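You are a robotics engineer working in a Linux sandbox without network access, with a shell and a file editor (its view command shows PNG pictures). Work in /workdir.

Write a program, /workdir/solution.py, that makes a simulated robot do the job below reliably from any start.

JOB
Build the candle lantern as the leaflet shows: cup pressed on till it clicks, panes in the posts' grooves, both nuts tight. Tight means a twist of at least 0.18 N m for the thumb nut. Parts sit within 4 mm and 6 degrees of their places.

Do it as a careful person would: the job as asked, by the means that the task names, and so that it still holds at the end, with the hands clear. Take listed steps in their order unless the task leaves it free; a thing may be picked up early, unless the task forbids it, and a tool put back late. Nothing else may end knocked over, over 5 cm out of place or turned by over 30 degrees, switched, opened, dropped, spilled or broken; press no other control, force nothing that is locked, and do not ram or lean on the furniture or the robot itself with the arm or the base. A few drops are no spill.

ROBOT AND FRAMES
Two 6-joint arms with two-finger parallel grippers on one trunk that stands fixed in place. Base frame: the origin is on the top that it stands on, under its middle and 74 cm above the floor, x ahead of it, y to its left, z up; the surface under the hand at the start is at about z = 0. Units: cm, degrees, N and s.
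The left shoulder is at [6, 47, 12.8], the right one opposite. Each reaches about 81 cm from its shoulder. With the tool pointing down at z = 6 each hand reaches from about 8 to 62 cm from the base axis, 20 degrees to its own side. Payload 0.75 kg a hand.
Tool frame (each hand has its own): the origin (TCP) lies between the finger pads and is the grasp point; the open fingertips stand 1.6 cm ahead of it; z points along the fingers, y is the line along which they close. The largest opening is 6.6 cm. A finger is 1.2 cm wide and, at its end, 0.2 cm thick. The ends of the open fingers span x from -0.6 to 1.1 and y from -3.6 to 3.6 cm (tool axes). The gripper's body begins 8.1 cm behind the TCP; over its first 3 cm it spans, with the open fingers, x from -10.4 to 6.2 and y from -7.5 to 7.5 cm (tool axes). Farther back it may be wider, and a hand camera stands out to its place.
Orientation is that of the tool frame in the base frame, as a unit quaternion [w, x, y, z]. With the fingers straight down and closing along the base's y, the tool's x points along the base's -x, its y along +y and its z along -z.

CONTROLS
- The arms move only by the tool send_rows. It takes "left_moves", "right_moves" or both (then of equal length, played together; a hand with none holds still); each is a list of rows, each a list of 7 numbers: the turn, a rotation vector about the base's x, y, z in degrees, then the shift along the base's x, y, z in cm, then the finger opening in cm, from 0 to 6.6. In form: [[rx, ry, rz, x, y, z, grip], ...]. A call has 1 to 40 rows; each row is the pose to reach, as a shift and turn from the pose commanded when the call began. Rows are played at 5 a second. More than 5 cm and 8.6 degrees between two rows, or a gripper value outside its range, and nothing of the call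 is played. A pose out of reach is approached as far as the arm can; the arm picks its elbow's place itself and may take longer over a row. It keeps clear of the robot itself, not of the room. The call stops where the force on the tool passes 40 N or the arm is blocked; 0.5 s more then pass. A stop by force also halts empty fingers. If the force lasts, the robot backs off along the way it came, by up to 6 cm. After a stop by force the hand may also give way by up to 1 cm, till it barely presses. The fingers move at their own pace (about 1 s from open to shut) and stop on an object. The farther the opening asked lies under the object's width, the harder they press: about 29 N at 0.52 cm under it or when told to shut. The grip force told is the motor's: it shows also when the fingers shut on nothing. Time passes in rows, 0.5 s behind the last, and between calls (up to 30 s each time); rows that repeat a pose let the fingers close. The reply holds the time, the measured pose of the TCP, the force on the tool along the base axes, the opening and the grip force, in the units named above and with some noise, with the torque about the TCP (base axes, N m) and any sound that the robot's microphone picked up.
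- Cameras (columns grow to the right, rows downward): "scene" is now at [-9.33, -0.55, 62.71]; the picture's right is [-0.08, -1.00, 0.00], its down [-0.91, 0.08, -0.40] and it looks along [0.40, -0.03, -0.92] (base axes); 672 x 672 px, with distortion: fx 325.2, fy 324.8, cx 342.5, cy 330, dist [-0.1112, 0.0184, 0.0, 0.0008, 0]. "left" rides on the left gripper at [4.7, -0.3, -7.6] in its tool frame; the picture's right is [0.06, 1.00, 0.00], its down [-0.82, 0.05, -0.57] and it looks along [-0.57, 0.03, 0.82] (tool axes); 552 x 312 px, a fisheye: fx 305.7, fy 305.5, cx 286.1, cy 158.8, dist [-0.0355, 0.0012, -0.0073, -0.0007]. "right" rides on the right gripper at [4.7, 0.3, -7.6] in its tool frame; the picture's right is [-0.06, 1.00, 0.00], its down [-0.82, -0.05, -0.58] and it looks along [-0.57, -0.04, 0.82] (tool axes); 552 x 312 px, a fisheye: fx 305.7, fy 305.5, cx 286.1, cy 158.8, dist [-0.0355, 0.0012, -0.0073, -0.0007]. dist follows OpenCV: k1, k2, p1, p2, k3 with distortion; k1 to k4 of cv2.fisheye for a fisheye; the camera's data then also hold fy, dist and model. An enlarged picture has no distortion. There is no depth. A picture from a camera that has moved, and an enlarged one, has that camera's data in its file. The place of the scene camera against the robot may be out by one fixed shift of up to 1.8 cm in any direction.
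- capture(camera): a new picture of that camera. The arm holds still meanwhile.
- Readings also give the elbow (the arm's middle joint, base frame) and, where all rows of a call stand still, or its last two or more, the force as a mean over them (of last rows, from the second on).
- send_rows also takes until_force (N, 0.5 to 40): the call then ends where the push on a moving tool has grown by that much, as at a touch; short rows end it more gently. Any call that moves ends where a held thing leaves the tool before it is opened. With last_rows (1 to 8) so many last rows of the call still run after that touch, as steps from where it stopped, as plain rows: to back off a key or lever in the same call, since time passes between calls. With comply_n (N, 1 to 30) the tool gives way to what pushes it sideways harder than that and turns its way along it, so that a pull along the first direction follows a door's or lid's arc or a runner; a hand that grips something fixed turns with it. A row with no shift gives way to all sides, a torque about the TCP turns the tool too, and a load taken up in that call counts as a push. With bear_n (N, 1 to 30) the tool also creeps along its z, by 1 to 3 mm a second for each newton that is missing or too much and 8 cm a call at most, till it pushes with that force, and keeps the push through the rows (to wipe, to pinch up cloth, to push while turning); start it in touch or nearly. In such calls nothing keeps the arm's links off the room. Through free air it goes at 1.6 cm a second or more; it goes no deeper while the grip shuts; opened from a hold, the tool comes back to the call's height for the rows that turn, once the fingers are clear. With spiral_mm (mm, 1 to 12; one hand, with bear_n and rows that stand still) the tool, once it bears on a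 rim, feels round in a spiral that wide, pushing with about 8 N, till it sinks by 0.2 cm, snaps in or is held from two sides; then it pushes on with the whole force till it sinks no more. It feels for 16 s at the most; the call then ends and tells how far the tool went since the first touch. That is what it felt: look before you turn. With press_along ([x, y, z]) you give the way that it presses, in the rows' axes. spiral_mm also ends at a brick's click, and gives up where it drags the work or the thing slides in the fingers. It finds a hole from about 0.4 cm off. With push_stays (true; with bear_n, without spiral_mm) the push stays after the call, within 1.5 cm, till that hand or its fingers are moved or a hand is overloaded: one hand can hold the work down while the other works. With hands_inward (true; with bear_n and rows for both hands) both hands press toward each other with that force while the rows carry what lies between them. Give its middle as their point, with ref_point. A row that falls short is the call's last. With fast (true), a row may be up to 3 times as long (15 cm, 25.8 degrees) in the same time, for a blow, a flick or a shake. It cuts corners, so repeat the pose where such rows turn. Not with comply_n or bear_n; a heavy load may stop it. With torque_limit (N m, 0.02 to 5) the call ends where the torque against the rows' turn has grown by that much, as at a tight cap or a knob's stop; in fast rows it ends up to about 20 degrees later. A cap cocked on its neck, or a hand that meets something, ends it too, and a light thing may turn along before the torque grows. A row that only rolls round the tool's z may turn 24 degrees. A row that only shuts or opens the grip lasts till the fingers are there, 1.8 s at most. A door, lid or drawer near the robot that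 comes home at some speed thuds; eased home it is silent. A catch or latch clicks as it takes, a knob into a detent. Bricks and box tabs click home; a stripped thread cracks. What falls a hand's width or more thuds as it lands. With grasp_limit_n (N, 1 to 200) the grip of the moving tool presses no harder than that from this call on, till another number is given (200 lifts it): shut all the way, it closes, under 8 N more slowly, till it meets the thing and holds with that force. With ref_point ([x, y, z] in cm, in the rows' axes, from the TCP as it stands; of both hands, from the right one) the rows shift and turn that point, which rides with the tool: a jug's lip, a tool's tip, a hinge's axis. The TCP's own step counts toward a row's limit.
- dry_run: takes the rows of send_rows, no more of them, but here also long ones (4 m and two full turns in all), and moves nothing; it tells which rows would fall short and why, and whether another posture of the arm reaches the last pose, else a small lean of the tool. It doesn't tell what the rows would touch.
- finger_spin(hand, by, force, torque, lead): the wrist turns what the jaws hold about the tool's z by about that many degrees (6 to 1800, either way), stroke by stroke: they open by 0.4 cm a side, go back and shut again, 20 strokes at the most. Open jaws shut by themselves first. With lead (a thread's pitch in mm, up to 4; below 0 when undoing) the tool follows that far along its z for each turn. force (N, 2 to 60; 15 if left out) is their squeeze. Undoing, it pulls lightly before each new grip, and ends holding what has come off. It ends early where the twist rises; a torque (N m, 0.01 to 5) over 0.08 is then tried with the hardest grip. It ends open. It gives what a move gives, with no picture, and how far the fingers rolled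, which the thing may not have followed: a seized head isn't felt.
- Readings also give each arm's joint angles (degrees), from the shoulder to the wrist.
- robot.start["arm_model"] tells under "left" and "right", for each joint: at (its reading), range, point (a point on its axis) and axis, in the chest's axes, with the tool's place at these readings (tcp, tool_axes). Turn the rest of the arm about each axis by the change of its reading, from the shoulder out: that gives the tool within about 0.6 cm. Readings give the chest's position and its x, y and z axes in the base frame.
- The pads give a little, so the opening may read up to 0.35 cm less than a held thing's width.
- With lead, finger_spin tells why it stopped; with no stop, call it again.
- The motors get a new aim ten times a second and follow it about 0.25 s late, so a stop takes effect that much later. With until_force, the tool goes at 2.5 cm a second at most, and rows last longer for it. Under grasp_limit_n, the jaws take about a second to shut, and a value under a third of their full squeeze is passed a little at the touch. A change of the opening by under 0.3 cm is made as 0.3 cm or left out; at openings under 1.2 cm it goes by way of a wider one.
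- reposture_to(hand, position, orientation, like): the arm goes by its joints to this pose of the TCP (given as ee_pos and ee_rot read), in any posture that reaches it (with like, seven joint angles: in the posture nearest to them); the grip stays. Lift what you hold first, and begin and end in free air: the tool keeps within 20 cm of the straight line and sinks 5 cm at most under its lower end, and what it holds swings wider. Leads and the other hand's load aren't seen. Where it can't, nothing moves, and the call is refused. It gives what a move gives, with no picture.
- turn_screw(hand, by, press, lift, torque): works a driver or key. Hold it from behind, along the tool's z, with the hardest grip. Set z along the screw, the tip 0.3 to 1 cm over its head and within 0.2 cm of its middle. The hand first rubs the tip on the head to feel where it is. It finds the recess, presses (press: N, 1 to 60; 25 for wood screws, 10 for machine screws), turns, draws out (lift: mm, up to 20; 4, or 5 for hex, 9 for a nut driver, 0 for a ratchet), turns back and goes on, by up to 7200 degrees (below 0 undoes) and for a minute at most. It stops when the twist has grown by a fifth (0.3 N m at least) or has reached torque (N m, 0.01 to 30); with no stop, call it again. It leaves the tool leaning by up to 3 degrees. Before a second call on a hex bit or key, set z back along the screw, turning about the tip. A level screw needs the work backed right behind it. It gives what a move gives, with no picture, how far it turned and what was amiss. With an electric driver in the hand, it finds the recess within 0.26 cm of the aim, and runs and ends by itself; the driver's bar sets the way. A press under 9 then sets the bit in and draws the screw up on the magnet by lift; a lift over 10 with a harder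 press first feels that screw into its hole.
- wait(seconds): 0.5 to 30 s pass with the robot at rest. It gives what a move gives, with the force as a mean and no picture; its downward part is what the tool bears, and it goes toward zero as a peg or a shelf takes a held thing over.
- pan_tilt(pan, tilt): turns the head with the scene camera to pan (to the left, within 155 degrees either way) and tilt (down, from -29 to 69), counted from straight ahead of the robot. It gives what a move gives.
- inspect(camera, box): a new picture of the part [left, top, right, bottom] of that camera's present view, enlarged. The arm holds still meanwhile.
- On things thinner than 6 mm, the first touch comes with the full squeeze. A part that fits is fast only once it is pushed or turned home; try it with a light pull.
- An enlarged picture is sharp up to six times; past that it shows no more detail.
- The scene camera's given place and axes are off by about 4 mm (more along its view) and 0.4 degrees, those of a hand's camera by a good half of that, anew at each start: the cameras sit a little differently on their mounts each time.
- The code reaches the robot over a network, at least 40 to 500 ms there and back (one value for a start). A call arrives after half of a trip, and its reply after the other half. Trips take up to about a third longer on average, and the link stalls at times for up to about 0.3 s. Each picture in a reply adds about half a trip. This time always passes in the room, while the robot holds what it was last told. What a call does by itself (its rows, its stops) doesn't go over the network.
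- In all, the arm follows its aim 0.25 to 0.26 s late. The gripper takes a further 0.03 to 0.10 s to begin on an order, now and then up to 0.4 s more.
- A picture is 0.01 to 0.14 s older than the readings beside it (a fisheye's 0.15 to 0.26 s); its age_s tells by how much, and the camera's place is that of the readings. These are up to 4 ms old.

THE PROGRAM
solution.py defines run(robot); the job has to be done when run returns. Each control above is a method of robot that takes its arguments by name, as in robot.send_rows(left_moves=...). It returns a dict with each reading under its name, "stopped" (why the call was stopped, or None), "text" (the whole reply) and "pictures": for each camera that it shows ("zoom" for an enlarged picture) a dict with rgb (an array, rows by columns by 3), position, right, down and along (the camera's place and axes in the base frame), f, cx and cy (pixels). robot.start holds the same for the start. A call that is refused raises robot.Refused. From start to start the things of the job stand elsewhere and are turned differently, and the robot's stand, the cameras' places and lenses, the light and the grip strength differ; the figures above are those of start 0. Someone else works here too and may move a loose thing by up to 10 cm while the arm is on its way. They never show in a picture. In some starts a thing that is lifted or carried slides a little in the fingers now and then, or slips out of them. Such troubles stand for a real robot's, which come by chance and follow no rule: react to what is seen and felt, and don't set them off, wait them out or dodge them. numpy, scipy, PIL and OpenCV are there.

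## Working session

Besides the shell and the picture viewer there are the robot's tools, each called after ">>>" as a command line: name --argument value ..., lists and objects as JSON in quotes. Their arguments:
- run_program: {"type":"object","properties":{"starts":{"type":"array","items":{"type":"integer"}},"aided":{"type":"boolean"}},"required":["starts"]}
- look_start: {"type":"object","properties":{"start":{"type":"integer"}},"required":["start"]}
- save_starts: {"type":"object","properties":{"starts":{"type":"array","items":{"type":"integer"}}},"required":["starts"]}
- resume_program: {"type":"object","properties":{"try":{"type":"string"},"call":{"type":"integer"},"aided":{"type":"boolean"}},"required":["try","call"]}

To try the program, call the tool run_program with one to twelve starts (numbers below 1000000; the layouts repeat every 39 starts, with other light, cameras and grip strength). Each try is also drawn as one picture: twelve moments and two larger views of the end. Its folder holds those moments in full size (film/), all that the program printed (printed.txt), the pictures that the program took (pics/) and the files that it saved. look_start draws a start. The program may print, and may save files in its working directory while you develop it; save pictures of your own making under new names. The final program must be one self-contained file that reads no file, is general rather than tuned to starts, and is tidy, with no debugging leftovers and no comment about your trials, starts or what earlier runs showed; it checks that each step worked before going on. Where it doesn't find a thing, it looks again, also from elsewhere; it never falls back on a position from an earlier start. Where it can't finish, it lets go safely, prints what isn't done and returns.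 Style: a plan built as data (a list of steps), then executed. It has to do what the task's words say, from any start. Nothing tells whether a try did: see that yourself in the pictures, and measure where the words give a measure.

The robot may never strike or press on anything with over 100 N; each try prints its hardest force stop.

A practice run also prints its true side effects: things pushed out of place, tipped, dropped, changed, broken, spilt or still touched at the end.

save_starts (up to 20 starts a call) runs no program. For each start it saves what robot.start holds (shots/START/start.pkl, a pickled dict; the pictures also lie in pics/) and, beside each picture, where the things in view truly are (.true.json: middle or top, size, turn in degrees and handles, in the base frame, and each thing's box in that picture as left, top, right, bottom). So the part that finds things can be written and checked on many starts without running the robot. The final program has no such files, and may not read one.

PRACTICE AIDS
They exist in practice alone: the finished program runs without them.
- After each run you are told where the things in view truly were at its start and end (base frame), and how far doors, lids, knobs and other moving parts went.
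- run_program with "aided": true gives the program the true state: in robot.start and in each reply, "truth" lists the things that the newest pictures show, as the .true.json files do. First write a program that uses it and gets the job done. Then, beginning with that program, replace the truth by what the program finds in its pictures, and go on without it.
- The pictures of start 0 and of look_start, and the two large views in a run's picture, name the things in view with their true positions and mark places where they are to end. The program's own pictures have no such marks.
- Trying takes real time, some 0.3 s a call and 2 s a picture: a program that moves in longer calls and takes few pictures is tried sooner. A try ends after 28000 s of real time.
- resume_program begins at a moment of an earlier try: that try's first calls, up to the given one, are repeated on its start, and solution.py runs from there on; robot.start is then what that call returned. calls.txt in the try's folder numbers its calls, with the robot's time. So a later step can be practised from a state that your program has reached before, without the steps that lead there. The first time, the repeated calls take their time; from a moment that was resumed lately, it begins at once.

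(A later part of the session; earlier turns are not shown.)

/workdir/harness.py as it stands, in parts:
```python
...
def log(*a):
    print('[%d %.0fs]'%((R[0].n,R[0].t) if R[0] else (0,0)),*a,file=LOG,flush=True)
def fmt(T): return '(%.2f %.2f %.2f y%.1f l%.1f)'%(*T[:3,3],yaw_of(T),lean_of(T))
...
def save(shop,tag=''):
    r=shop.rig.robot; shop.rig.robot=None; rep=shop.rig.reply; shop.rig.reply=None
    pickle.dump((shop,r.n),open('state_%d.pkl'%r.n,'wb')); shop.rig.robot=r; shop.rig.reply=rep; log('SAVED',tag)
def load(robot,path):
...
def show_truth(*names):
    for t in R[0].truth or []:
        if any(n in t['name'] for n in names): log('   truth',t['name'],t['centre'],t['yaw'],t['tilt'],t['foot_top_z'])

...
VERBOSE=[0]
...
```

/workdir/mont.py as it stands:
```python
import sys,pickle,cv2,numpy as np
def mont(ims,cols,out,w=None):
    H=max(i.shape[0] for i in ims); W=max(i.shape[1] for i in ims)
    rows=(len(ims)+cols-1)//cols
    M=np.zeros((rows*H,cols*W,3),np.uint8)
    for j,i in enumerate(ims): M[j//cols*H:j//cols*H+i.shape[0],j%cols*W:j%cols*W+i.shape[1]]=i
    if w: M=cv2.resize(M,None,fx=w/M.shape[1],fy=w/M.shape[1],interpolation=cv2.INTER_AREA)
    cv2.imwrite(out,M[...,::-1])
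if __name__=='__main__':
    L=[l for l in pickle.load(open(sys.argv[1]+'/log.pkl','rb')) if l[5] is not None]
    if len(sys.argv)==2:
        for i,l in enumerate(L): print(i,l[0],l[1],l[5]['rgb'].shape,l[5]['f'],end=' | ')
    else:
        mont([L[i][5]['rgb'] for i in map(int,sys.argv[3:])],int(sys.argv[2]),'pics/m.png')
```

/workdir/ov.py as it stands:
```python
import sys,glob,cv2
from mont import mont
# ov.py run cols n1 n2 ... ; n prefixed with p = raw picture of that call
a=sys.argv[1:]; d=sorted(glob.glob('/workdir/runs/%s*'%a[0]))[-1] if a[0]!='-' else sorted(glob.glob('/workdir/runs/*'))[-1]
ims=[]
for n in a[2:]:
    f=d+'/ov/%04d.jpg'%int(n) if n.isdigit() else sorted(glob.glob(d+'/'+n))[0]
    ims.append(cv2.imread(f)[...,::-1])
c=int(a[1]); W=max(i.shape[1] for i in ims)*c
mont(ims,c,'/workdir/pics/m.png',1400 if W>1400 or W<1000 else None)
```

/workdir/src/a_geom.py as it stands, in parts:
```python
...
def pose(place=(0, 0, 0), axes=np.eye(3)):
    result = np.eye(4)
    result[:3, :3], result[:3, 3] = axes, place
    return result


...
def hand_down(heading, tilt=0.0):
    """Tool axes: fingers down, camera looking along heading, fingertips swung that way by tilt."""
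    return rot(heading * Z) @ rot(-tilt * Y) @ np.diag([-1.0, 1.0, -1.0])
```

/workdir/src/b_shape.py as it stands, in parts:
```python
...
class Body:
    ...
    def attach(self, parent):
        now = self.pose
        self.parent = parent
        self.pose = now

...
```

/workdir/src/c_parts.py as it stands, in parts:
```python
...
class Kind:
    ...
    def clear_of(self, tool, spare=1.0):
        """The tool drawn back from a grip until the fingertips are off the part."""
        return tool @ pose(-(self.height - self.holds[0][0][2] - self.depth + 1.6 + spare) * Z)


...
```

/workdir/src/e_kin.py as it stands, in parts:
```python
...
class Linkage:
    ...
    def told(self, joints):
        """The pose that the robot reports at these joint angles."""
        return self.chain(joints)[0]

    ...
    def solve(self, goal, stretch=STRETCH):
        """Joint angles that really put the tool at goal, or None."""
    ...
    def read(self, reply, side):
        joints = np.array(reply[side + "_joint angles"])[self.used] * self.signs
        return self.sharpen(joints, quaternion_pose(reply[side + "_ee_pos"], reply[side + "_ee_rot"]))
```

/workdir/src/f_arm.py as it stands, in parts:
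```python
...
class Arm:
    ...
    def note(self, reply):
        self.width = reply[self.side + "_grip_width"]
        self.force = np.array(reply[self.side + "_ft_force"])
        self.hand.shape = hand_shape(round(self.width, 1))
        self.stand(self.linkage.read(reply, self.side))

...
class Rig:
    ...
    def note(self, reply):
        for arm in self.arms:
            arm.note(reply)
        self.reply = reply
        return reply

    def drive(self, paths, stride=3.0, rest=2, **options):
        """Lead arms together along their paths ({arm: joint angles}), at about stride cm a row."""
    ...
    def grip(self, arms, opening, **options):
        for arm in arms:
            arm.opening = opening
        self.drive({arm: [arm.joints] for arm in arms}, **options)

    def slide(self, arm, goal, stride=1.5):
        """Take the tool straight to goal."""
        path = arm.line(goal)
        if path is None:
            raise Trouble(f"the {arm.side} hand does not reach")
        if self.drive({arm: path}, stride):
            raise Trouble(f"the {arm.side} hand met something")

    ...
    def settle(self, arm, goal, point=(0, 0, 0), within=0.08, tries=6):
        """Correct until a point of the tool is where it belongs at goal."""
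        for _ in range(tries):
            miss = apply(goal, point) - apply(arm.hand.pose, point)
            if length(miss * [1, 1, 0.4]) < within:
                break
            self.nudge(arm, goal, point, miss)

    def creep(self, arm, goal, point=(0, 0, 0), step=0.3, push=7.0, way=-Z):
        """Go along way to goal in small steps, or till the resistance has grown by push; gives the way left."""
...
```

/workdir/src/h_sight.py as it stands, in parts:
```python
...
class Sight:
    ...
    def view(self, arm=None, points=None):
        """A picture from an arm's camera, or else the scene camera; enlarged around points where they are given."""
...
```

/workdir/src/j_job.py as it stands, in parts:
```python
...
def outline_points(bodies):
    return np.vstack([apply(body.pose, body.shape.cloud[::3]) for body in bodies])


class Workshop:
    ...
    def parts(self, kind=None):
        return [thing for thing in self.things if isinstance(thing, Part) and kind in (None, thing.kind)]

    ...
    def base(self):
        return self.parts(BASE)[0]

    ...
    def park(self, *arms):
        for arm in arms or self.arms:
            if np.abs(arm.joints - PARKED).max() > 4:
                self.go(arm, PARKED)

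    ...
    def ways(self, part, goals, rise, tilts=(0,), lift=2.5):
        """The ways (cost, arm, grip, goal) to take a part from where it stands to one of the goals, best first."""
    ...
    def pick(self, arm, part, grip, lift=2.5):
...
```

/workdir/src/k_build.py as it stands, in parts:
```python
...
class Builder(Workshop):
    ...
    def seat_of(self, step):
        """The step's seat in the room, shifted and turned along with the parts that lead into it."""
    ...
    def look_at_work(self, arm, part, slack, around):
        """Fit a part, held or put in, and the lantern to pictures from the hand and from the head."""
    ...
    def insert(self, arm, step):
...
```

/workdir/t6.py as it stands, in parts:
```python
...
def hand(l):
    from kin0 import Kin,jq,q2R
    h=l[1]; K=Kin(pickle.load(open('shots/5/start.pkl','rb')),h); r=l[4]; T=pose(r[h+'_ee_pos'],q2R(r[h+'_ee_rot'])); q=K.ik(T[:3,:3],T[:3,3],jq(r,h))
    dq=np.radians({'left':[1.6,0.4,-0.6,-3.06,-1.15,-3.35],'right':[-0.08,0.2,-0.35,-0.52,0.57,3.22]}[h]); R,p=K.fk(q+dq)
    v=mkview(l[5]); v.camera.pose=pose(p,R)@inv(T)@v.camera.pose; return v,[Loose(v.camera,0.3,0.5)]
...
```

View /workdir/pics/m.png

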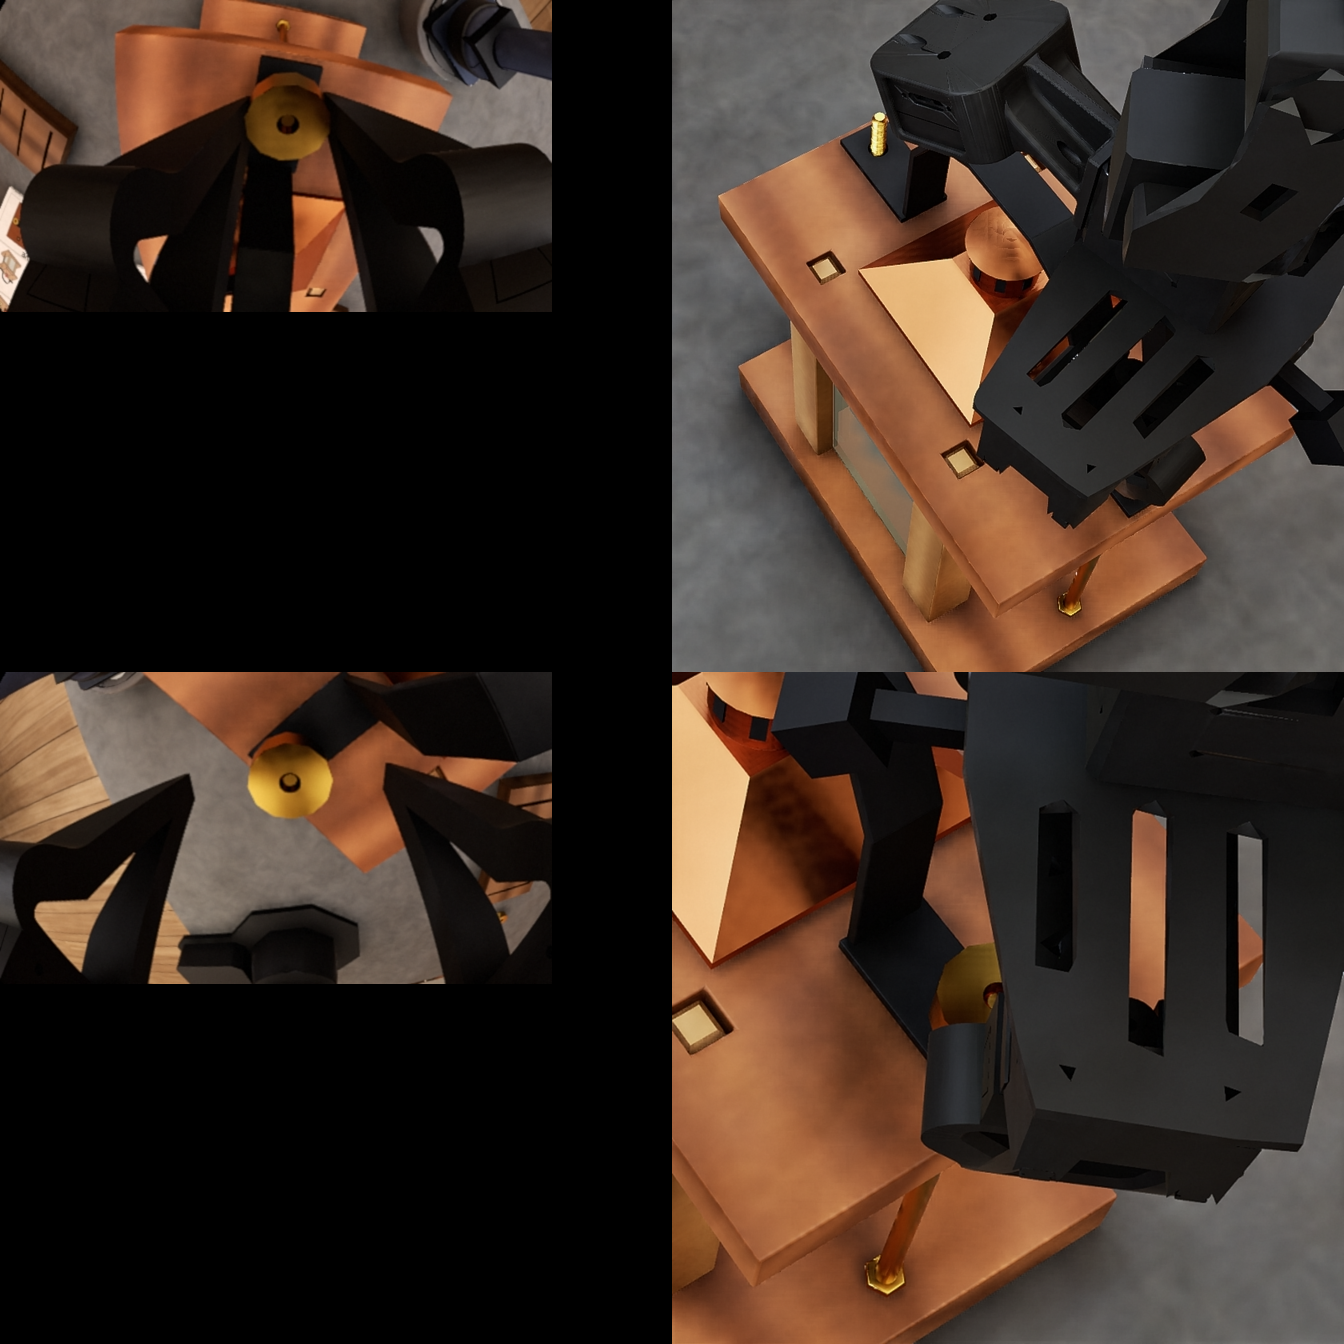

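```bash
cd /workdir && cat > solution.py <<'EOF'
import sys; sys.path.insert(0,'/workdir')
from harness import *
def run(robot):
    shop=load(robot,'028_start5/state_702.pkl'); rig=shop.rig; S=shop.sight; VERBOSE[0]=0; self=shop
    arm=shop.right; part=arm.held; step=shop.plan[13]; K=arm.linkage
    rig.drive({arm:[arm.joints]})
    part.attach(shop.base); arm.held=None
    rig.grip([arm],3.4)
    log(fmt(inv(shop.base.pose)@arm.hand.pose),arm.joints,fmt(part.local))
    tool=shop.base.pose@pose((8.5,0,part.local[2,3]+1.1+0.9),hand_down(180))
    log(K.solve(tool))
    rig.slide(arm,tool); rig.settle(arm,tool,within=0.06)
    mid=arm.joints.copy()
    def at(r): return mid+[0,0,0,0,0,r]
    for k in range(40):
        rig.drive({arm:[at(-40)]},10,rest=0)
        rig.grip([arm],0.0,rest=0); w=arm.width; m0=rig.reply['right_moment'][2]
        rig.drive({arm:[at(40)]},6,torque_limit=0.2); r=rig.reply
        log(k,'w',w,arm.width,'M',m0,r['right_moment'],'F',arm.force,'q',arm.joints-mid,r['stopped'])
        if r['stopped'] or abs(r['right_moment'][2])>0.15: break
        rig.grip([arm],3.4,rest=0)
        if k%4==3:
            rig.drive({arm:[at(0)]},10)
            shop.look_at_work(arm,part,0.5,outline_points([shop.plan[10].part])); show_truth('nut','base'); log(fmt(part.local),fmt(inv(shop.base.pose)@arm.hand.pose))
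            tool=shop.base.pose@pose((8.5,0,part.local[2,3]+1.1+0.9),hand_down(180)); rig.settle(arm,tool,within=0.08); mid=arm.joints.copy()
            save(shop)
    S.view(arm); show_truth('nut','base'); save(shop)
EOF
```

```text
(no output)
```

>>> resume_program --try "028_start5" --call 702 --aided true

```text
start 5: the program crashed; ended at 1040 s after 15 calls; force stops 0; side effects: lantern nut is still touched; picture: runs/029_start5/film.png
truly, at the start (base frame, cm): lantern base middle [31.1, -0.7, 9.5], turned -163.0 degrees; beeswax candle middle [14.0, -1.1, 3.5], turned 154.0 degrees; corner post middle [42.5, 30.4, 8.5], turned -90.0 degrees; glass pane middle [40.5, -24.4, 7.0], turned 0.0 degrees; corner post middle [42.5, 24.8, 8.5], turned 0.0 degrees; glass pane middle [40.5, -29.4, 7.0], turned 0.0 degrees; corner post middle [42.5, 19.2, 8.5], turned -90.0 degrees; glass pane middle [40.5, -34.6, 7.0], turned 0.0 degrees; corner post middle [42.5, 13.6, 8.5], turned 180.0 degrees; glass pane middle [40.5, -39.4, 7.0], turned 0.0 degrees; top frame middle [13.7, 26.9, 0.8], turned -157.0 degrees; copper hood middle [24.9, -26.6, 2.8], turned 123.0 degrees; strap handle middle [29.8, -45.3, 3.8], turned -92.0 degrees; candle cup middle [12.7, -19.2, 1.7], turned 74.0 degrees; thumb nut middle [24.4, -13.4, 0.8], turned 17.0 degrees; thumb nut middle [43.1, -49.9, 0.8], turned 27.0 degrees
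truly, at the end (base frame, cm): lantern base middle [18.8, -6.0, 9.5], turned -149.0 degrees; beeswax candle middle [18.9, -6.0, 7.1], turned -164.0 degrees; corner post middle [25.4, -7.7, 8.7], turned 121.0 degrees; glass pane middle [22.9, -3.6, 8.7], turned 121.0 degrees; corner post middle [17.2, -12.6, 8.7], turned 31.0 degrees; glass pane middle [21.3, -10.1, 8.7], turned 31.0 degrees; corner post middle [12.2, -4.4, 8.7], turned -59.0 degrees; corner post middle [20.5, 0.5, 8.7], turned -150.0 degrees; glass pane middle [16.4, -1.8, 8.7], turned 31.0 degrees; top frame middle [18.9, -6.1, 16.0], turned 31.0 degrees; copper hood middle [18.9, -6.1, 18.8], turned 121.0 degrees; strap handle middle [18.8, -6.1, 20.6], turned -149.0 degrees; candle cup middle [18.8, -6.0, 3.9], turned 76.0 degrees; thumb nut middle [11.5, -10.4, 18.5], turned -81.0 degrees
Traceback (most recent call last):
  File "solution.py", line 18, in run
    rig.drive({arm:[at(40)]},6,torque_limit=0.2); r=rig.reply
    ~~~~~~~~~^^^^^^^^^^^^^^^^^^^^^^^^^^^^^^^^^^^
  File "/workdir/src/f_arm.py", line 106, in drive
    reply = self.note(self.robot.send_rows(**{key: rows + rows[-1:] * hold for key, rows in moves.items()},
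                      ~~~~~~~~~~~~~~~~~~~~^^^^^^^^^^^^^^^^^^^^^^^^^^^^^^^^^^^^^^^^^^^^^^^^^^^^^^^^^^^^^^^^^
  File "/workdir/harness.py", line 11, in f
    s.__dict__['n']+=1; r=a(**kw); s.__dict__['last']=r
                          ~^^^^^^
Refused: row 2 steps farther than a row can; nothing moved
```

```bash
cd /workdir; cut -c1-170 $(ls -d runs/* | tail -1)/log.txt | grep -v "43.1, -49.9\|look r OK" | head -100; tail -5 $(ls -d runs/* | tail -1)/printed.txt
```

```text
[704 1022s] (8.14 -0.12 19.71 y14.8 l179.1) [80.9   2.67 93.17  1.25 83.35 32.09] (8.44 -0.04 17.70 y149.8 l0.9)
[704 1022s] [81.67  2.38 93.55  0.4  83.71 47.72]
[713 1036s] 0 w 2.37 2.35 M 0.06 [0.47, 0.07, 0.03] F [-0.7 -9.6 -0.6] q [ 0.13  0.22 -0.23 -0.35  0.39 40.18] None
           ~~~~~~~~~~~~^^
Refused: row 2 steps farther than a row can; nothing moved
```

```bash
cd /workdir && python - <<'EOF'
s=open('src/f_arm.py').read()
s=s.replace('''    def slide(self, arm''','''    def roll(self, arm, moves, **options):
        """Roll the tool and work the fingers, and leave the other joints be; moves are (turn, opening), one a row."""
        axis, rows, total = arm.linkage.told(arm.aim)[:3, 2], [], 0.0
        for turn, arm.opening in moves:
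            total += turn
            rows.append([*(total * axis).tolist(), 0, 0, 0, arm.opening])
        reply = self.note(self.robot.send_rows(**{arm.side + "_moves": rows}, **options))
        arm.aim = arm.joints if reply["stopped"] else arm.aim + np.r_[np.zeros(5), total]
        return reply

    def slide(self, arm''')
open('src/f_arm.py','w').write(s)
EOF
cat > solution.py <<'EOF'
import sys; sys.path.insert(0,'/workdir')
from harness import *
def run(robot):
    shop=load(robot,'028_start5/state_702.pkl'); rig=shop.rig; S=shop.sight; VERBOSE[0]=0; self=shop
    arm=shop.right; part=arm.held; step=shop.plan[13]; K=arm.linkage
    rig.drive({arm:[arm.joints]})
    part.attach(shop.base); arm.held=None
    rig.grip([arm],3.4)
    tool=shop.base.pose@pose((8.5,0,part.local[2,3]+1.1+0.9),hand_down(180))
    rig.slide(arm,tool); rig.settle(arm,tool,within=0.06); rig.drive({arm:[arm.joints]})
    mid=arm.joints.copy()
    rig.roll(arm,[(-20,3.4)]*2)
    for k in range(40):
        r=rig.roll(arm,[(0,0.0),(0,0.0)]+[(20,0.0)]*4+[(0,0.0)],torque_limit=0.2)
        log(k,'w',arm.width,'M',r['right_moment'],'F',arm.force,'q',arm.joints-mid,r['stopped'])
        if r['stopped'] or abs(r['right_moment'][2])>0.15: break
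        if k%4==3:
            rig.roll(arm,[(0,3.4)]+[(-20,3.4)]*2+[(0,3.4)]*2)
            shop.look_at_work(arm,part,0.5,outline_points([shop.plan[10].part])); show_truth('nut','base'); log(fmt(part.local),fmt(inv(shop.base.pose)@arm.hand.pose))
            tool=shop.base.pose@pose((8.5,0,part.local[2,3]+1.1+0.9),hand_down(180)); rig.settle(arm,tool,within=0.08); rig.drive({arm:[arm.joints]}); mid=arm.joints.copy()
            save(shop); rig.roll(arm,[(-20,3.4)]*2)
        else: rig.roll(arm,[(0,3.4)]+[(-20,3.4)]*4)
    S.view(arm); show_truth('nut','base'); save(shop)
EOF
```

```text
(no output)
```

>>> resume_program --try "028_start5" --call 702 --aided true

```text
start 5: the program ran to its end; ended at 1215 s after 119 calls; force stops 0; side effects: lantern nut is still touched; picture: runs/030_start5/film.png
truly, at the start (base frame, cm): lantern base middle [31.1, -0.7, 9.5], turned -163.0 degrees; beeswax candle middle [14.0, -1.1, 3.5], turned 154.0 degrees; corner post middle [42.5, 30.4, 8.5], turned -90.0 degrees; glass pane middle [40.5, -24.4, 7.0], turned 0.0 degrees; corner post middle [42.5, 24.8, 8.5], turned 0.0 degrees; glass pane middle [40.5, -29.4, 7.0], turned 0.0 degrees; corner post middle [42.5, 19.2, 8.5], turned -90.0 degrees; glass pane middle [40.5, -34.6, 7.0], turned 0.0 degrees; corner post middle [42.5, 13.6, 8.5], turned 180.0 degrees; glass pane middle [40.5, -39.4, 7.0], turned 0.0 degrees; top frame middle [13.7, 26.9, 0.8], turned -157.0 degrees; copper hood middle [24.9, -26.6, 2.8], turned 123.0 degrees; strap handle middle [29.8, -45.3, 3.8], turned -92.0 degrees; candle cup middle [12.7, -19.2, 1.7], turned 74.0 degrees; thumb nut middle [24.4, -13.4, 0.8], turned 17.0 degrees; thumb nut middle [43.1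, -49.9, 0.8], turned 27.0 degrees
truly, at the end (base frame, cm): lantern base middle [17.9, -6.6, 9.5], turned -150.0 degrees; beeswax candle middle [17.9, -6.6, 7.1], turned -164.0 degrees; corner post middle [24.4, -8.4, 8.7], turned 120.0 degrees; glass pane middle [22.0, -4.3, 8.7], turned 121.0 degrees; corner post middle [16.2, -13.2, 8.7], turned 30.0 degrees; glass pane middle [20.3, -10.7, 8.7], turned 30.0 degrees; corner post middle [11.3, -4.9, 8.7], turned -60.0 degrees; corner post middle [19.6, -0.1, 8.7], turned -151.0 degrees; glass pane middle [15.4, -2.4, 8.7], turned 30.0 degrees; top frame middle [17.9, -6.7, 16.4], turned 30.0 degrees; copper hood middle [17.7, -6.8, 19.2], turned 120.0 degrees; strap handle middle [17.5, -6.8, 21.0], turned -149.0 degrees; candle cup middle [17.9, -6.6, 3.9], turned 75.0 degrees; thumb nut middle [10.5, -10.9, 17.8], turned -127.0 degrees
```

```bash
cd /workdir; cut -c1-170 $(ls -d runs/* | tail -1)/log.txt | grep -v "43.1, -49.9\|look r OK" | head -100; tail -5 $(ls -d runs/* | tail -1)/printed.txt
```

```text
[711 1033s] 0 w 2.37 M [0.46, 0.01, 0.02] F [ 0.1 -6.1 -1.8] q [-0.08  0.06 -0.04 -0.06  0.12 39.6 ] None
[713 1037s] 1 w 2.42 M [0.44, 0.01, 0.01] F [-0.2 -6.4 -3.1] q [-0.06  0.14 -0.18  0.05  0.28 39.83] None
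[715 1041s] 2 w 2.35 M [0.29, 0.06, 0.05] F [ 0.9 -2.1 -0.6] q [ 0.04  0.1   0.03 -0.07  0.23 39.71] None
[717 1045s] 3 w 2.38 M [0.29, 0.13, 0.07] F [-1.5 -4.3 -0.4] q [ 0.16  0.17 -0.08 -0.28  0.25 40.08] None
[720 1047s]    truth lantern base [18.7, -6.1, 9.5] -149.0 0 [0.0, 19.0]
[720 1047s]    truth thumb nut [11.4, -10.5, 18.4] 43.0 0 [17.6, 19.2]
[720 1047s] (8.50 -0.02 17.62 y149.7 l0.9) (8.35 -0.06 19.69 y0.0 l179.9)
[722 1051s] SAVED 
[724 1054s] 4 w 2.4 M [0.29, 0.13, 0.03] F [ 0.6 -1.1 -0.4] q [ 0.07 -0.08  0.07 -0.31  0.38 40.01] None
[726 1058s] 5 w 2.35 M [0.42, 0.1, 0.03] F [ 0.3 -5.1 -0.2] q [ 0.08 -0.04 -0.05 -0.32  0.45 40.25] None
[728 1062s] 6 w 2.38 M [0.44, 0.06, 0.02] F [ 0.3 -7.3 -4.5] q [ 0.07  0.08  0.13 -0.37  0.48 39.81] None
[730 1066s] 7 w 2.4 M [0.38, 0.03, 0.04] F [ 0.4 -6.2  0.3] q [-0.09 -0.01 -0.06 -0.1   0.47 39.84] None
[733 1068s]    truth lantern base [18.6, -6.2, 9.5] -150.0 0 [0.0, 19.0]
[733 1068s]    truth thumb nut [11.2, -10.4, 18.3] 85.0 0 [17.5, 19.1]
[733 1068s] (8.50 -0.01 17.55 y149.7 l0.8) (8.37 -0.00 19.72 y0.4 l179.9)
[735 1072s] SAVED 
[737 1076s] 8 w 2.34 M [0.46, 0.01, 0.06] F [-1.  -6.1 -1.4] q [ 0.2   0.07 -0.06 -0.24  0.13 39.97] None
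[739 1080s] 9 w 2.4 M [0.27, 0.05, 0.02] F [ 0.5 -1.6 -0.4] q [ 0.14  0.11 -0.1  -0.25  0.27 39.68] None
[741 1083s] 10 w 2.38 M [0.3, -0.03, 0.03] F [ 0.4 -2.4  0.4] q [ 0.13  0.1   0.01 -0.26  0.19 39.91] None
[743 1087s] 11 w 2.35 M [0.37, 0.0, 0.05] F [ 0.5 -2.7  0.3] q [ 0.19  0.1   0.06 -0.35  0.11 39.75] None
[746 1089s]    truth lantern base [18.5, -6.2, 9.5] -150.0 0 [0.0, 19.0]
[746 1089s]    truth thumb nut [11.1, -10.5, 18.2] 127.0 0 [17.4, 19.0]
[746 1089s] (8.52 -0.00 17.50 y149.7 l0.6) (8.42 0.12 19.60 y0.0 l179.8)
[748 1093s] SAVED 
[750 1096s] 12 w 2.4 M [0.44, 0.13, 0.03] F [-0.1 -6.2 -1.2] q [ 0.19  0.03 -0.   -0.29  0.14 40.32] None
[752 1100s] 13 w 2.38 M [0.3, 0.12, 0.04] F [-0.2 -5.6  0.1] q [ 0.06  0.13 -0.08 -0.19  0.44 40.06] None
[754 1104s] 14 w 2.35 M [0.3, 0.11, 0.07] F [-0.1 -3.9 -0.6] q [ 0.04  0.09 -0.1  -0.16  0.31 39.8 ] None
[756 1108s] 15 w 2.42 M [0.39, 0.09, 0.06] F [-0.8 -6.5 -1.3] q [ 0.17  0.19 -0.1  -0.18  0.51 39.94] None
[759 1110s]    truth lantern base [18.3, -6.3, 9.5] -150.0 0 [0.0, 19.0]
[759 1110s]    truth thumb nut [11.0, -10.6, 18.1] 167.0 0 [17.3, 18.9]
[759 1110s] (8.52 -0.00 17.42 y149.7 l0.4) (8.44 -0.09 19.49 y0.1 l179.7)
[762 1116s] SAVED 
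[764 1119s] 16 w 2.35 M [0.29, -0.05, 0.04] F [-0.6 -1.4  0.1] q [ 0.34  0.01 -0.04 -0.24  0.44 39.69] None
[766 1123s] 17 w 2.37 M [0.51, -0.05, 0.03] F [-0.5 -7.5 -3.2] q [ 0.05  0.13 -0.   -0.16  0.52 39.5 ] None
[768 1127s] 18 w 2.42 M [0.5, -0.09, 0.05] F [-0.4 -5.8 -2.8] q [ 0.07  0.09  0.06 -0.25  0.38 39.53] None
[770 1131s] 19 w 2.35 M [0.29, -0.09, 0.08] F [ 0.6 -0.1  0.1] q [ 0.18  0.15 -0.07 -0.15  0.44 39.63] None
[773 1132s]    truth lantern base [18.1, -6.4, 9.5] -150.0 0 [0.0, 19.0]
[773 1132s]    truth thumb nut [10.8, -10.7, 18.1] -146.0 0 [17.3, 18.9]
[773 1132s] (8.53 -0.00 17.34 y149.7 l0.4) (8.40 -0.07 19.32 y0.4 l179.5)
[777 1139s] SAVED 
[779 1143s] 20 w 2.38 M [0.49, 0.05, 0.02] F [ 0.5 -5.  -0.6] q [-0.03 -0.    0.16 -0.09 -0.18 39.85] None
[781 1147s] 21 w 2.4 M [0.51, 0.06, 0.03] F [-0.5 -6.2 -2.3] q [ 0.1  -0.01  0.13 -0.24  0.18 40.12] None
[783 1151s] 22 w 2.35 M [0.53, 0.09, 0.0] F [-0.9 -6.  -2.9] q [ 0.01  0.1  -0.04 -0.23  0.35 39.81] None
[785 1155s] 23 w 2.4 M [0.34, 0.11, 0.06] F [ 0.7 -6.7 -0.3] q [ 0.04  0.07 -0.05 -0.24  0.3  39.94] None
[788 1157s]    truth lantern base [18.0, -6.5, 9.5] -150.0 0 [0.0, 19.0]
[788 1157s]    truth thumb nut [10.7, -10.8, 18.0] -105.0 0 [17.2, 18.8]
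[788 1157s] (8.53 -0.00 17.25 y149.7 l0.4) (8.42 -0.09 19.38 y-0.4 l179.9)
[791 1163s] SAVED 
[793 1166s] 24 w 2.4 M [0.51, 0.07, 0.03] F [ 0.7 -6.1 -2.7] q [ 0.04  0.07 -0.05 -0.16  0.3  39.72] None
[795 1170s] 25 w 2.35 M [0.38, 0.14, 0.03] F [-0.5 -4.9 -1.1] q [-0.08  0.17  0.07 -0.17  0.2  39.48] None
[797 1174s] 26 w 2.4 M [0.07, 0.16, 0.02] F [0.1 0.  0.2] q [ 0.02  0.14 -0.13 -0.14  0.18 39.69] None
[799 1178s] 27 w 2.38 M [0.33, -0.06, 0.07] F [-0.3 -1.4  0.8] q [ 0.04  0.15 -0.09 -0.17  0.14 39.37] None
[802 1180s]    truth lantern base [17.9, -6.5, 9.5] -150.0 0 [0.0, 19.0]
[802 1180s]    truth thumb nut [10.6, -10.8, 17.9] -62.0 0 [17.1, 18.7]
[802 1180s] (8.52 -0.01 17.16 y149.7 l0.5) (8.36 0.04 19.27 y-0.2 l179.6)
[804 1184s] SAVED 
[806 1187s] 28 w 2.35 M [0.09, 0.0, 0.06] F [ 1.2 -2.1  0.1] q [ 0.23  0.04  0.01 -0.45 -0.06 39.6 ] None
[808 1191s] 29 w 2.42 M [0.25, -0.03, 0.09] F [-0.1 -1.2  0.4] q [ 0.12  0.11 -0.02 -0.25 -0.   39.58] None
[810 1196s] 30 w 2.34 M [0.17, 0.01, 0.02] F [-1.   1.8  0.1] q [ 0.19  0.07  0.09 -0.13 -0.18 39.29] None
[812 1201s] 31 w 2.4 M [0.2, 0.17, 0.05] F [-0.2  0.2 -0.4] q [ 0.27  0.26  0.01 -0.26  0.04 39.62] None
[815 1203s]    truth lantern base [17.9, -6.5, 9.5] -150.0 0 [0.0, 19.0]
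[815 1203s]    truth thumb nut [10.5, -10.8, 17.8] -15.0 0 [17.0, 18.6]
[815 1203s] (8.51 -0.01 17.09 y149.7 l0.5) (8.48 0.01 19.16 y0.2 l179.3)
[816 1206s] SAVED 
[818 1209s] 32 w 2.34 M [0.53, -0.06, 0.12] F [-0.2 -7.5 -1.2] q [ 0.15  0.3  -0.23 -0.22  0.42 39.03] None
[820 1215s] STOPPED stopped in row 7 (right hand): the torque grew by the amount asked; the commanded pose is now the measured one
[820 1215s] EXTRA ['stopped in row 7 (right hand): the torque grew by the amount asked; the commanded pose is now the measured one']
[820 1215s] 33 w 2.29 M [0.37, -0.1, -0.12] F [-1.5 -1.5  3.4] q [ 0.68  0.12  0.13  0.17  0.49 31.14] stopped in row 7 (right hand): the torque grew by the amount asked;
[821 1215s]    truth lantern base [17.9, -6.6, 9.5] -150.0 0 [0.0, 19.0]
[821 1215s]    truth thumb nut [10.5, -10.9, 17.8] -127.0 0 [17.0, 18.6]
[821 1215s] SAVED 
```

```bash
cd /workdir
python ov.py 030 2 788 802 815 'film/11*'
```

```text
(no output)
```

View /workdir/pics/m.png

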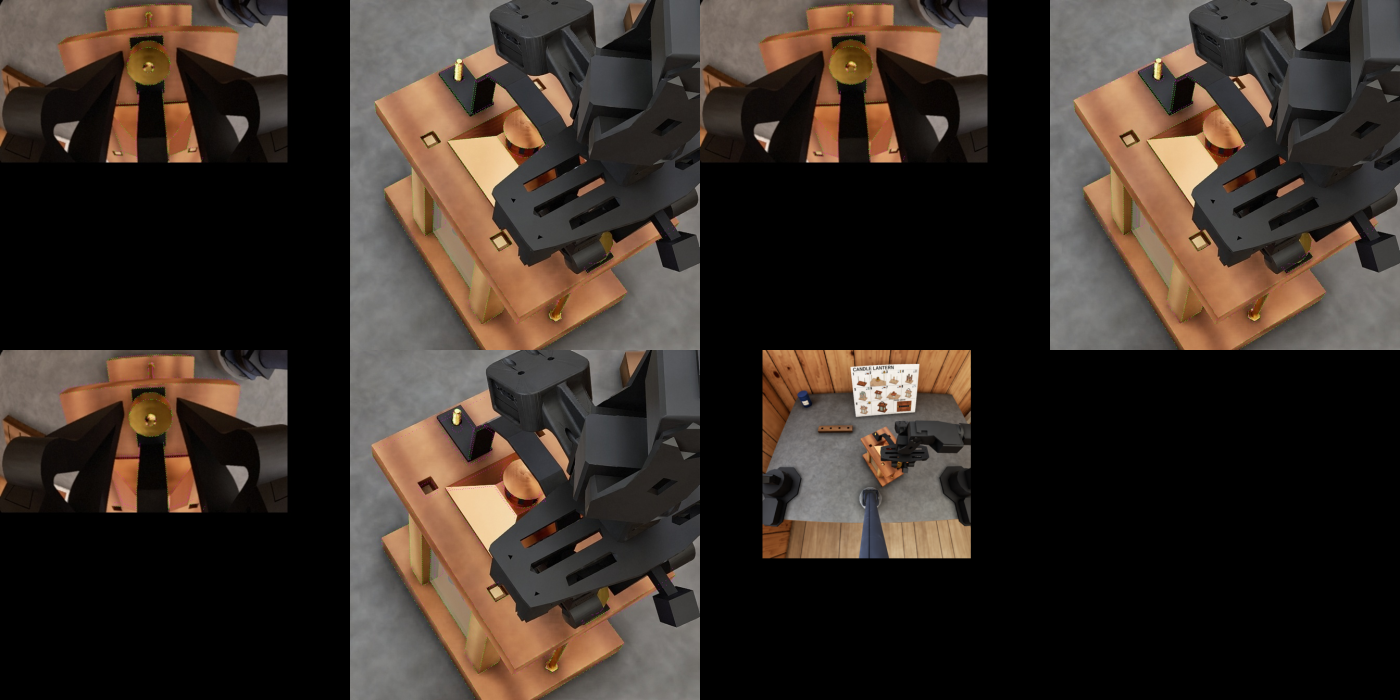

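```bash
cd /workdir && grep "look r" runs/030_start5/log.txt | sed 's/.*frame 0/frame 0/' | cut -c1-330; ls runs/030_start5/pics | tail -4; cat $(ls runs/030_start5/pics/*.json | tail -1) | head -c 600
```

```text
frame 0.83/296 hood 0.81/239 strap 0.64/256 cup 0.00/0 | hand [ 0.   -0.01  0.01  0.04  0.05 -0.01] | nut [-0.03 -0.05 -0.08  0.02 -0.2  -0.03] | base [-0.16 -0.07 -0.   -0.    0.   -0.23] | post [-0. -0. -0.  0.  0.  0.] 1.2s
frame 0.81/299 hood 0.82/239 strap 0.65/256 cup 0.00/0 | hand [ 0.01 -0.01 -0.01  0.   -0.   -0.  ] | nut [-0.   -0.01 -0.07 -0.11 -0.07 -0.  ] | base [-0.15 -0.04 -0.   -0.    0.   -0.4 ] | post [-0. -0. -0.  0.  0.  0.] 1.2s
frame 0.81/296 hood 0.81/244 strap 0.63/256 cup 0.00/0 | hand [-0.01  0.02  0.02  0.03 -0.01  0.05] | nut [-0.01 -0.01 -0.06 -0.24  0.15 -0.02] | base [-0.1  -0.04 -0.   -0.    0.   -0.15] | post [-0. -0. -0.  0. -0.  0.] 1.1s
frame 0.80/300 hood 0.83/235 strap 0.65/233 cup 0.00/0 | hand [-0.01 -0.02 -0.   -0.02  0.   -0.01] | nut [-0.    0.   -0.08 -0.25  0.08  0.  ] | base [-0.14 -0.11 -0.   -0.    0.    0.09] | post [-0. -0. -0.  0.  0.  0.] 1.3s
frame 0.81/298 hood 0.84/233 strap 0.65/214 cup 0.00/0 | hand [ 0.02  0.   -0.    0.01  0.   -0.  ] | nut [-0.01 -0.   -0.08 -0.   -0.01  0.01] | base [-0.18 -0.1  -0.   -0.   -0.   -0.1 ] | post [-0. -0.  0.  0. -0.  0.] 1.2s
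frame 0.81/299 hood 0.83/237 strap 0.67/240 cup 0.00/0 | hand [-0.01 -0.01 -0.01  0.    0.   -0.  ] | nut [-0.   -0.   -0.09 -0.03  0.06  0.  ] | base [-0.09 -0.08 -0.   -0.    0.    0.12] | post [-0. -0.  0.  0.  0.  0.] 1.4s
frame 0.73/300 hood 0.76/233 strap 0.66/240 cup 0.00/0 | hand [ 0.03  0.02  0.01 -0.03  0.04 -0.03] | nut [ 0.    0.   -0.08 -0.08  0.12 -0.  ] | base [-0.11 -0.07  0.    0.    0.   -0.26] | post [-0. -0. -0.  0.  0.  0.] 1.4s
frame 0.42/288 hood 0.21/246 strap 0.45/210 cup 0.00/0 | hand [0.   0.01 0.02 0.01 0.02 0.02] | nut [ 0.01  0.02 -0.07 -0.14  0.07  0.01] | base [-0.07  0.01 -0.    0.   -0.   -0.19] | post [-0. -0. -0.  0. -0. -0.] 1.5s
886_zoom.json
886_zoom.png
892_right.json
892_right.png
{"position": [4.97, -10.49, 26.33], "right": [0.0153, 0.9998, -0.0164], "down": [0.8193, -0.0032, 0.5734], "along": [0.5732, -0.0223, -0.8191], "f": 305.7, "cx": 286.1, "cy": 158.8, "fy": 305.5, "dist": [-0.0355, 0.0012, -0.0073, -0.0007], "model": "fisheye", "age_s": 0.193}
```

```bash
cd /workdir && cat > solution.py <<'EOF'
import sys; sys.path.insert(0,'/workdir')
from harness import *
def run(robot):
    shop=load(robot,'030_start5/state_791.pkl'); rig=shop.rig; S=shop.sight; VERBOSE[0]=0; self=shop
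    arm=shop.right; K=arm.linkage; n1=[p for p in shop.parts(NUT) if p.parent][0]
    rig.slide(arm,NUT.clear_of(arm.hand.pose,2))
    step=shop.plan[14]; part=[p for p in shop.parts(NUT) if not p.parent][0]
    cost, arm, grip, goal = self.ways(part, [self.base.pose @ step.seat], step.entries[0] + 1.2)[0]
    step.turn = inv(self.base.pose @ step.seat) @ goal
    log(cost,arm.side,fmt(inv(shop.base.pose)@goal@grip))
    self.pick(arm, part, grip)
    def tool(height, shift=np.zeros(3)): return self.seat_of(step) @ pose(shift + height * Z) @ inv(part.local)
    def look(slack): self.look_at_work(arm, part, slack, np.vstack([outline_points([part]), outline_points([shop.plan[10].part])]))
    self.go(arm, arm.linkage.solve(tool(step.entries[0] + 1.2))); look(1.0)
    rig.slide(arm, tool(step.entries[0] + 0.6), 0.5); look(0.4); show_truth('nut')
    rig.settle(arm,tool(step.entries[0] + 0.4),part.local[:3,3],0.06)
    left=rig.creep(arm,tool(0),part.local[:3,3],0.25); log(left)
    part.attach(shop.base); arm.held=None; rig.grip([arm],3.4)
    def centre(part,z):
        x=np.sign(part.local[0,3]); tool=shop.base.pose@pose((8.5*x,0,z+2.0),hand_down(90+90*x)); rig.slide(arm,tool); rig.settle(arm,tool,within=0.08); rig.drive({arm:[arm.joints]}); return arm.joints.copy()
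    def snug(tag):
        for s in range(6):
            for k in range(14):
                r=rig.roll(arm,[(0,0.0)]*2*(k==0)+[(5,0.0),(0,0.0)])
                log(tag,s,k,'w',arm.width,'M',r['right_moment'][2],'lag %.2f'%(arm.aim-arm.joints)[5],'q %.1f'%arm.joints[5])
                if r['right_moment'][2]>0.34:
                    rig.roll(arm,[(-(arm.aim-arm.joints)[5],0.0),(0,3.4),(0,3.4)]); rig.roll(arm,[(-(k+1)*5/4+10,3.4)]*4); return
            rig.roll(arm,[(0,3.4)]+[(-17.5,3.4)]*4)
    mid=centre(part,17.7); log(mid); rig.roll(arm,[(-20,3.4)]*2)
    for k in range(26):
        r=rig.roll(arm,[(0,0.0),(0,0.0)]+[(20,0.0)]*4+[(0,0.0)])
        if k>20: log(k,'w',arm.width,'M',r['right_moment'],'F',arm.force,'q',arm.joints-mid,r['stopped'])
        if k%9==8:
            rig.roll(arm,[(0,3.4)]+[(-20,3.4)]*2+[(0,3.4)]*2)
            shop.look_at_work(arm,part,1.5,outline_points([shop.plan[10].part])); show_truth('nut','base','frame'); log(fmt(part.local),fmt(inv(shop.base.pose)@arm.hand.pose))
            mid=centre(part,17.7-k*0.022-0.1); rig.roll(arm,[(-20,3.4)]*2)
        else: rig.roll(arm,[(0,3.4)]+[(-20,3.4)]*4)
    save(shop)
    snug('n2'); shop.look_at_work(arm,part,1.5,outline_points([shop.plan[10].part])); show_truth('nut','base','frame')
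    rig.slide(arm,NUT.clear_of(arm.hand.pose,2))
    shop.go(arm,K.solve(shop.base.pose@pose((8.5,0,22.5),hand_down(180)))); shop.look_at_work(arm,n1,1,outline_points([shop.plan[10].part]))
    centre(n1,17.2); rig.roll(arm,[(-20,3.4)]*2); save(shop)
    snug('n1'); shop.look_at_work(arm,n1,1.5,outline_points([shop.plan[10].part])); show_truth('nut','base','frame')
    rig.slide(arm,NUT.clear_of(arm.hand.pose,2)); shop.park(); save(shop)
EOF
```

```text
(no output)
```

>>> resume_program --try "030_start5" --call 791 --aided true

```text
start 5: the program crashed; ended at 1277 s after 62 calls; force stops 0; side effects: lantern nut is still touched; picture: runs/031_start5/film.png
truly, at the start (base frame, cm): lantern base middle [31.1, -0.7, 9.5], turned -163.0 degrees; beeswax candle middle [14.0, -1.1, 3.5], turned 154.0 degrees; corner post middle [42.5, 30.4, 8.5], turned -90.0 degrees; glass pane middle [40.5, -24.4, 7.0], turned 0.0 degrees; corner post middle [42.5, 24.8, 8.5], turned 0.0 degrees; glass pane middle [40.5, -29.4, 7.0], turned 0.0 degrees; corner post middle [42.5, 19.2, 8.5], turned -90.0 degrees; glass pane middle [40.5, -34.6, 7.0], turned 0.0 degrees; corner post middle [42.5, 13.6, 8.5], turned 180.0 degrees; glass pane middle [40.5, -39.4, 7.0], turned 0.0 degrees; top frame middle [13.7, 26.9, 0.8], turned -157.0 degrees; copper hood middle [24.9, -26.6, 2.8], turned 123.0 degrees; strap handle middle [29.8, -45.3, 3.8], turned -92.0 degrees; candle cup middle [12.7, -19.2, 1.7], turned 74.0 degrees; thumb nut middle [24.4, -13.4, 0.8], turned 17.0 degrees; thumb nut middle [43.1, -49.9, 0.8], turned 27.0 degrees
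truly, at the end (base frame, cm): lantern base middle [19.8, -8.0, 9.5], turned -161.0 degrees; beeswax candle middle [19.8, -8.0, 7.1], turned -176.0 degrees; corner post middle [25.9, -11.0, 8.7], turned 107.0 degrees; glass pane middle [24.3, -6.4, 8.7], turned 109.0 degrees; corner post middle [16.8, -14.1, 8.7], turned 19.0 degrees; glass pane middle [21.4, -12.5, 8.7], turned 19.0 degrees; corner post middle [13.7, -5.0, 8.7], turned -71.0 degrees; corner post middle [22.8, -1.9, 8.7], turned -161.0 degrees; glass pane middle [18.3, -3.4, 8.7], turned 19.0 degrees; top frame middle [19.8, -8.0, 16.0], turned 19.0 degrees; copper hood middle [19.8, -8.0, 18.8], turned 109.0 degrees; strap handle middle [19.8, -8.1, 20.6], turned -162.0 degrees; candle cup middle [19.8, -8.0, 3.9], turned 63.0 degrees; thumb nut middle [11.8, -10.7, 18.0], turned -114.0 degrees; thumb nut middle [27.9, -5.3, 18.4], turned -179.0 degrees; leaflet middle [65.3, -10.3, 13.3], turned -84.0 degrees
Traceback (most recent call last):
  File "solution.py", line 35, in run
    shop.look_at_work(arm,part,1.5,outline_points([shop.plan[10].part])); show_truth('nut','base','frame'); log(fmt(part.local),fmt(inv(shop.base.pose)@arm.hand.pose))
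    ~~~~~~~~~~~~~~~~~^^^^^^^^^^^^^^^^^^^^^^^^^^^^^^^^^^^^^^^^^^^^^^^^^^^
  File "/workdir/src/k_build.py", line 59, in look_at_work
    raise Trouble(f"the {part.name} is not where it should be")
dev.Trouble: the nut is not where it should be
```

```bash
cd /workdir; cut -c1-130 $(ls -d runs/* | tail -1)/log.txt | grep -v "43.1, -49.9\|look r OK" | head -130; tail -5 $(ls -d runs/* | tail -1)/printed.txt
```

```text
[792 1164s] 1.904643946386539 right (-8.74 -0.06 19.10 y15.0 l180.0)
[808 1189s]    truth thumb nut [10.7, -10.8, 18.0] -105.0 0 [17.2, 18.8]
[808 1189s]    truth thumb nut [25.7, -2.3, 20.1] 75.0 0 [19.3, 20.9]
[821 1209s] 0.6175002523389139
[832 1236s] [  66.76   26.45   58.78   -0.     93.9  -146.48]
[833 1237s] EXTRA ['right hand out of reach, approached as far as the arm can: row 2 (row 2: joint 6 at its end (1 is at the shoul
[853 1277s] look r FAIL nut 0.06/136 base 0.11/196 candle 0.00/0 post 0.00/0 pane 0.00/0 post 0.00/0 pane 0.00/0 post 0.12/54 pane
    shop.look_at_work(arm,part,1.5,outline_points([shop.plan[10].part])); show_truth('nut','base','frame'); log(fmt(part.local),fmt(inv(shop.base.pose)@arm.hand.pose))
    ~~~~~~~~~~~~~~~~~^^^^^^^^^^^^^^^^^^^^^^^^^^^^^^^^^^^^^^^^^^^^^^^^^^^
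  File "/workdir/src/k_build.py", line 59, in look_at_work
    raise Trouble(f"the {part.name} is not where it should be")
dev.Trouble: the nut is not where it should be
```

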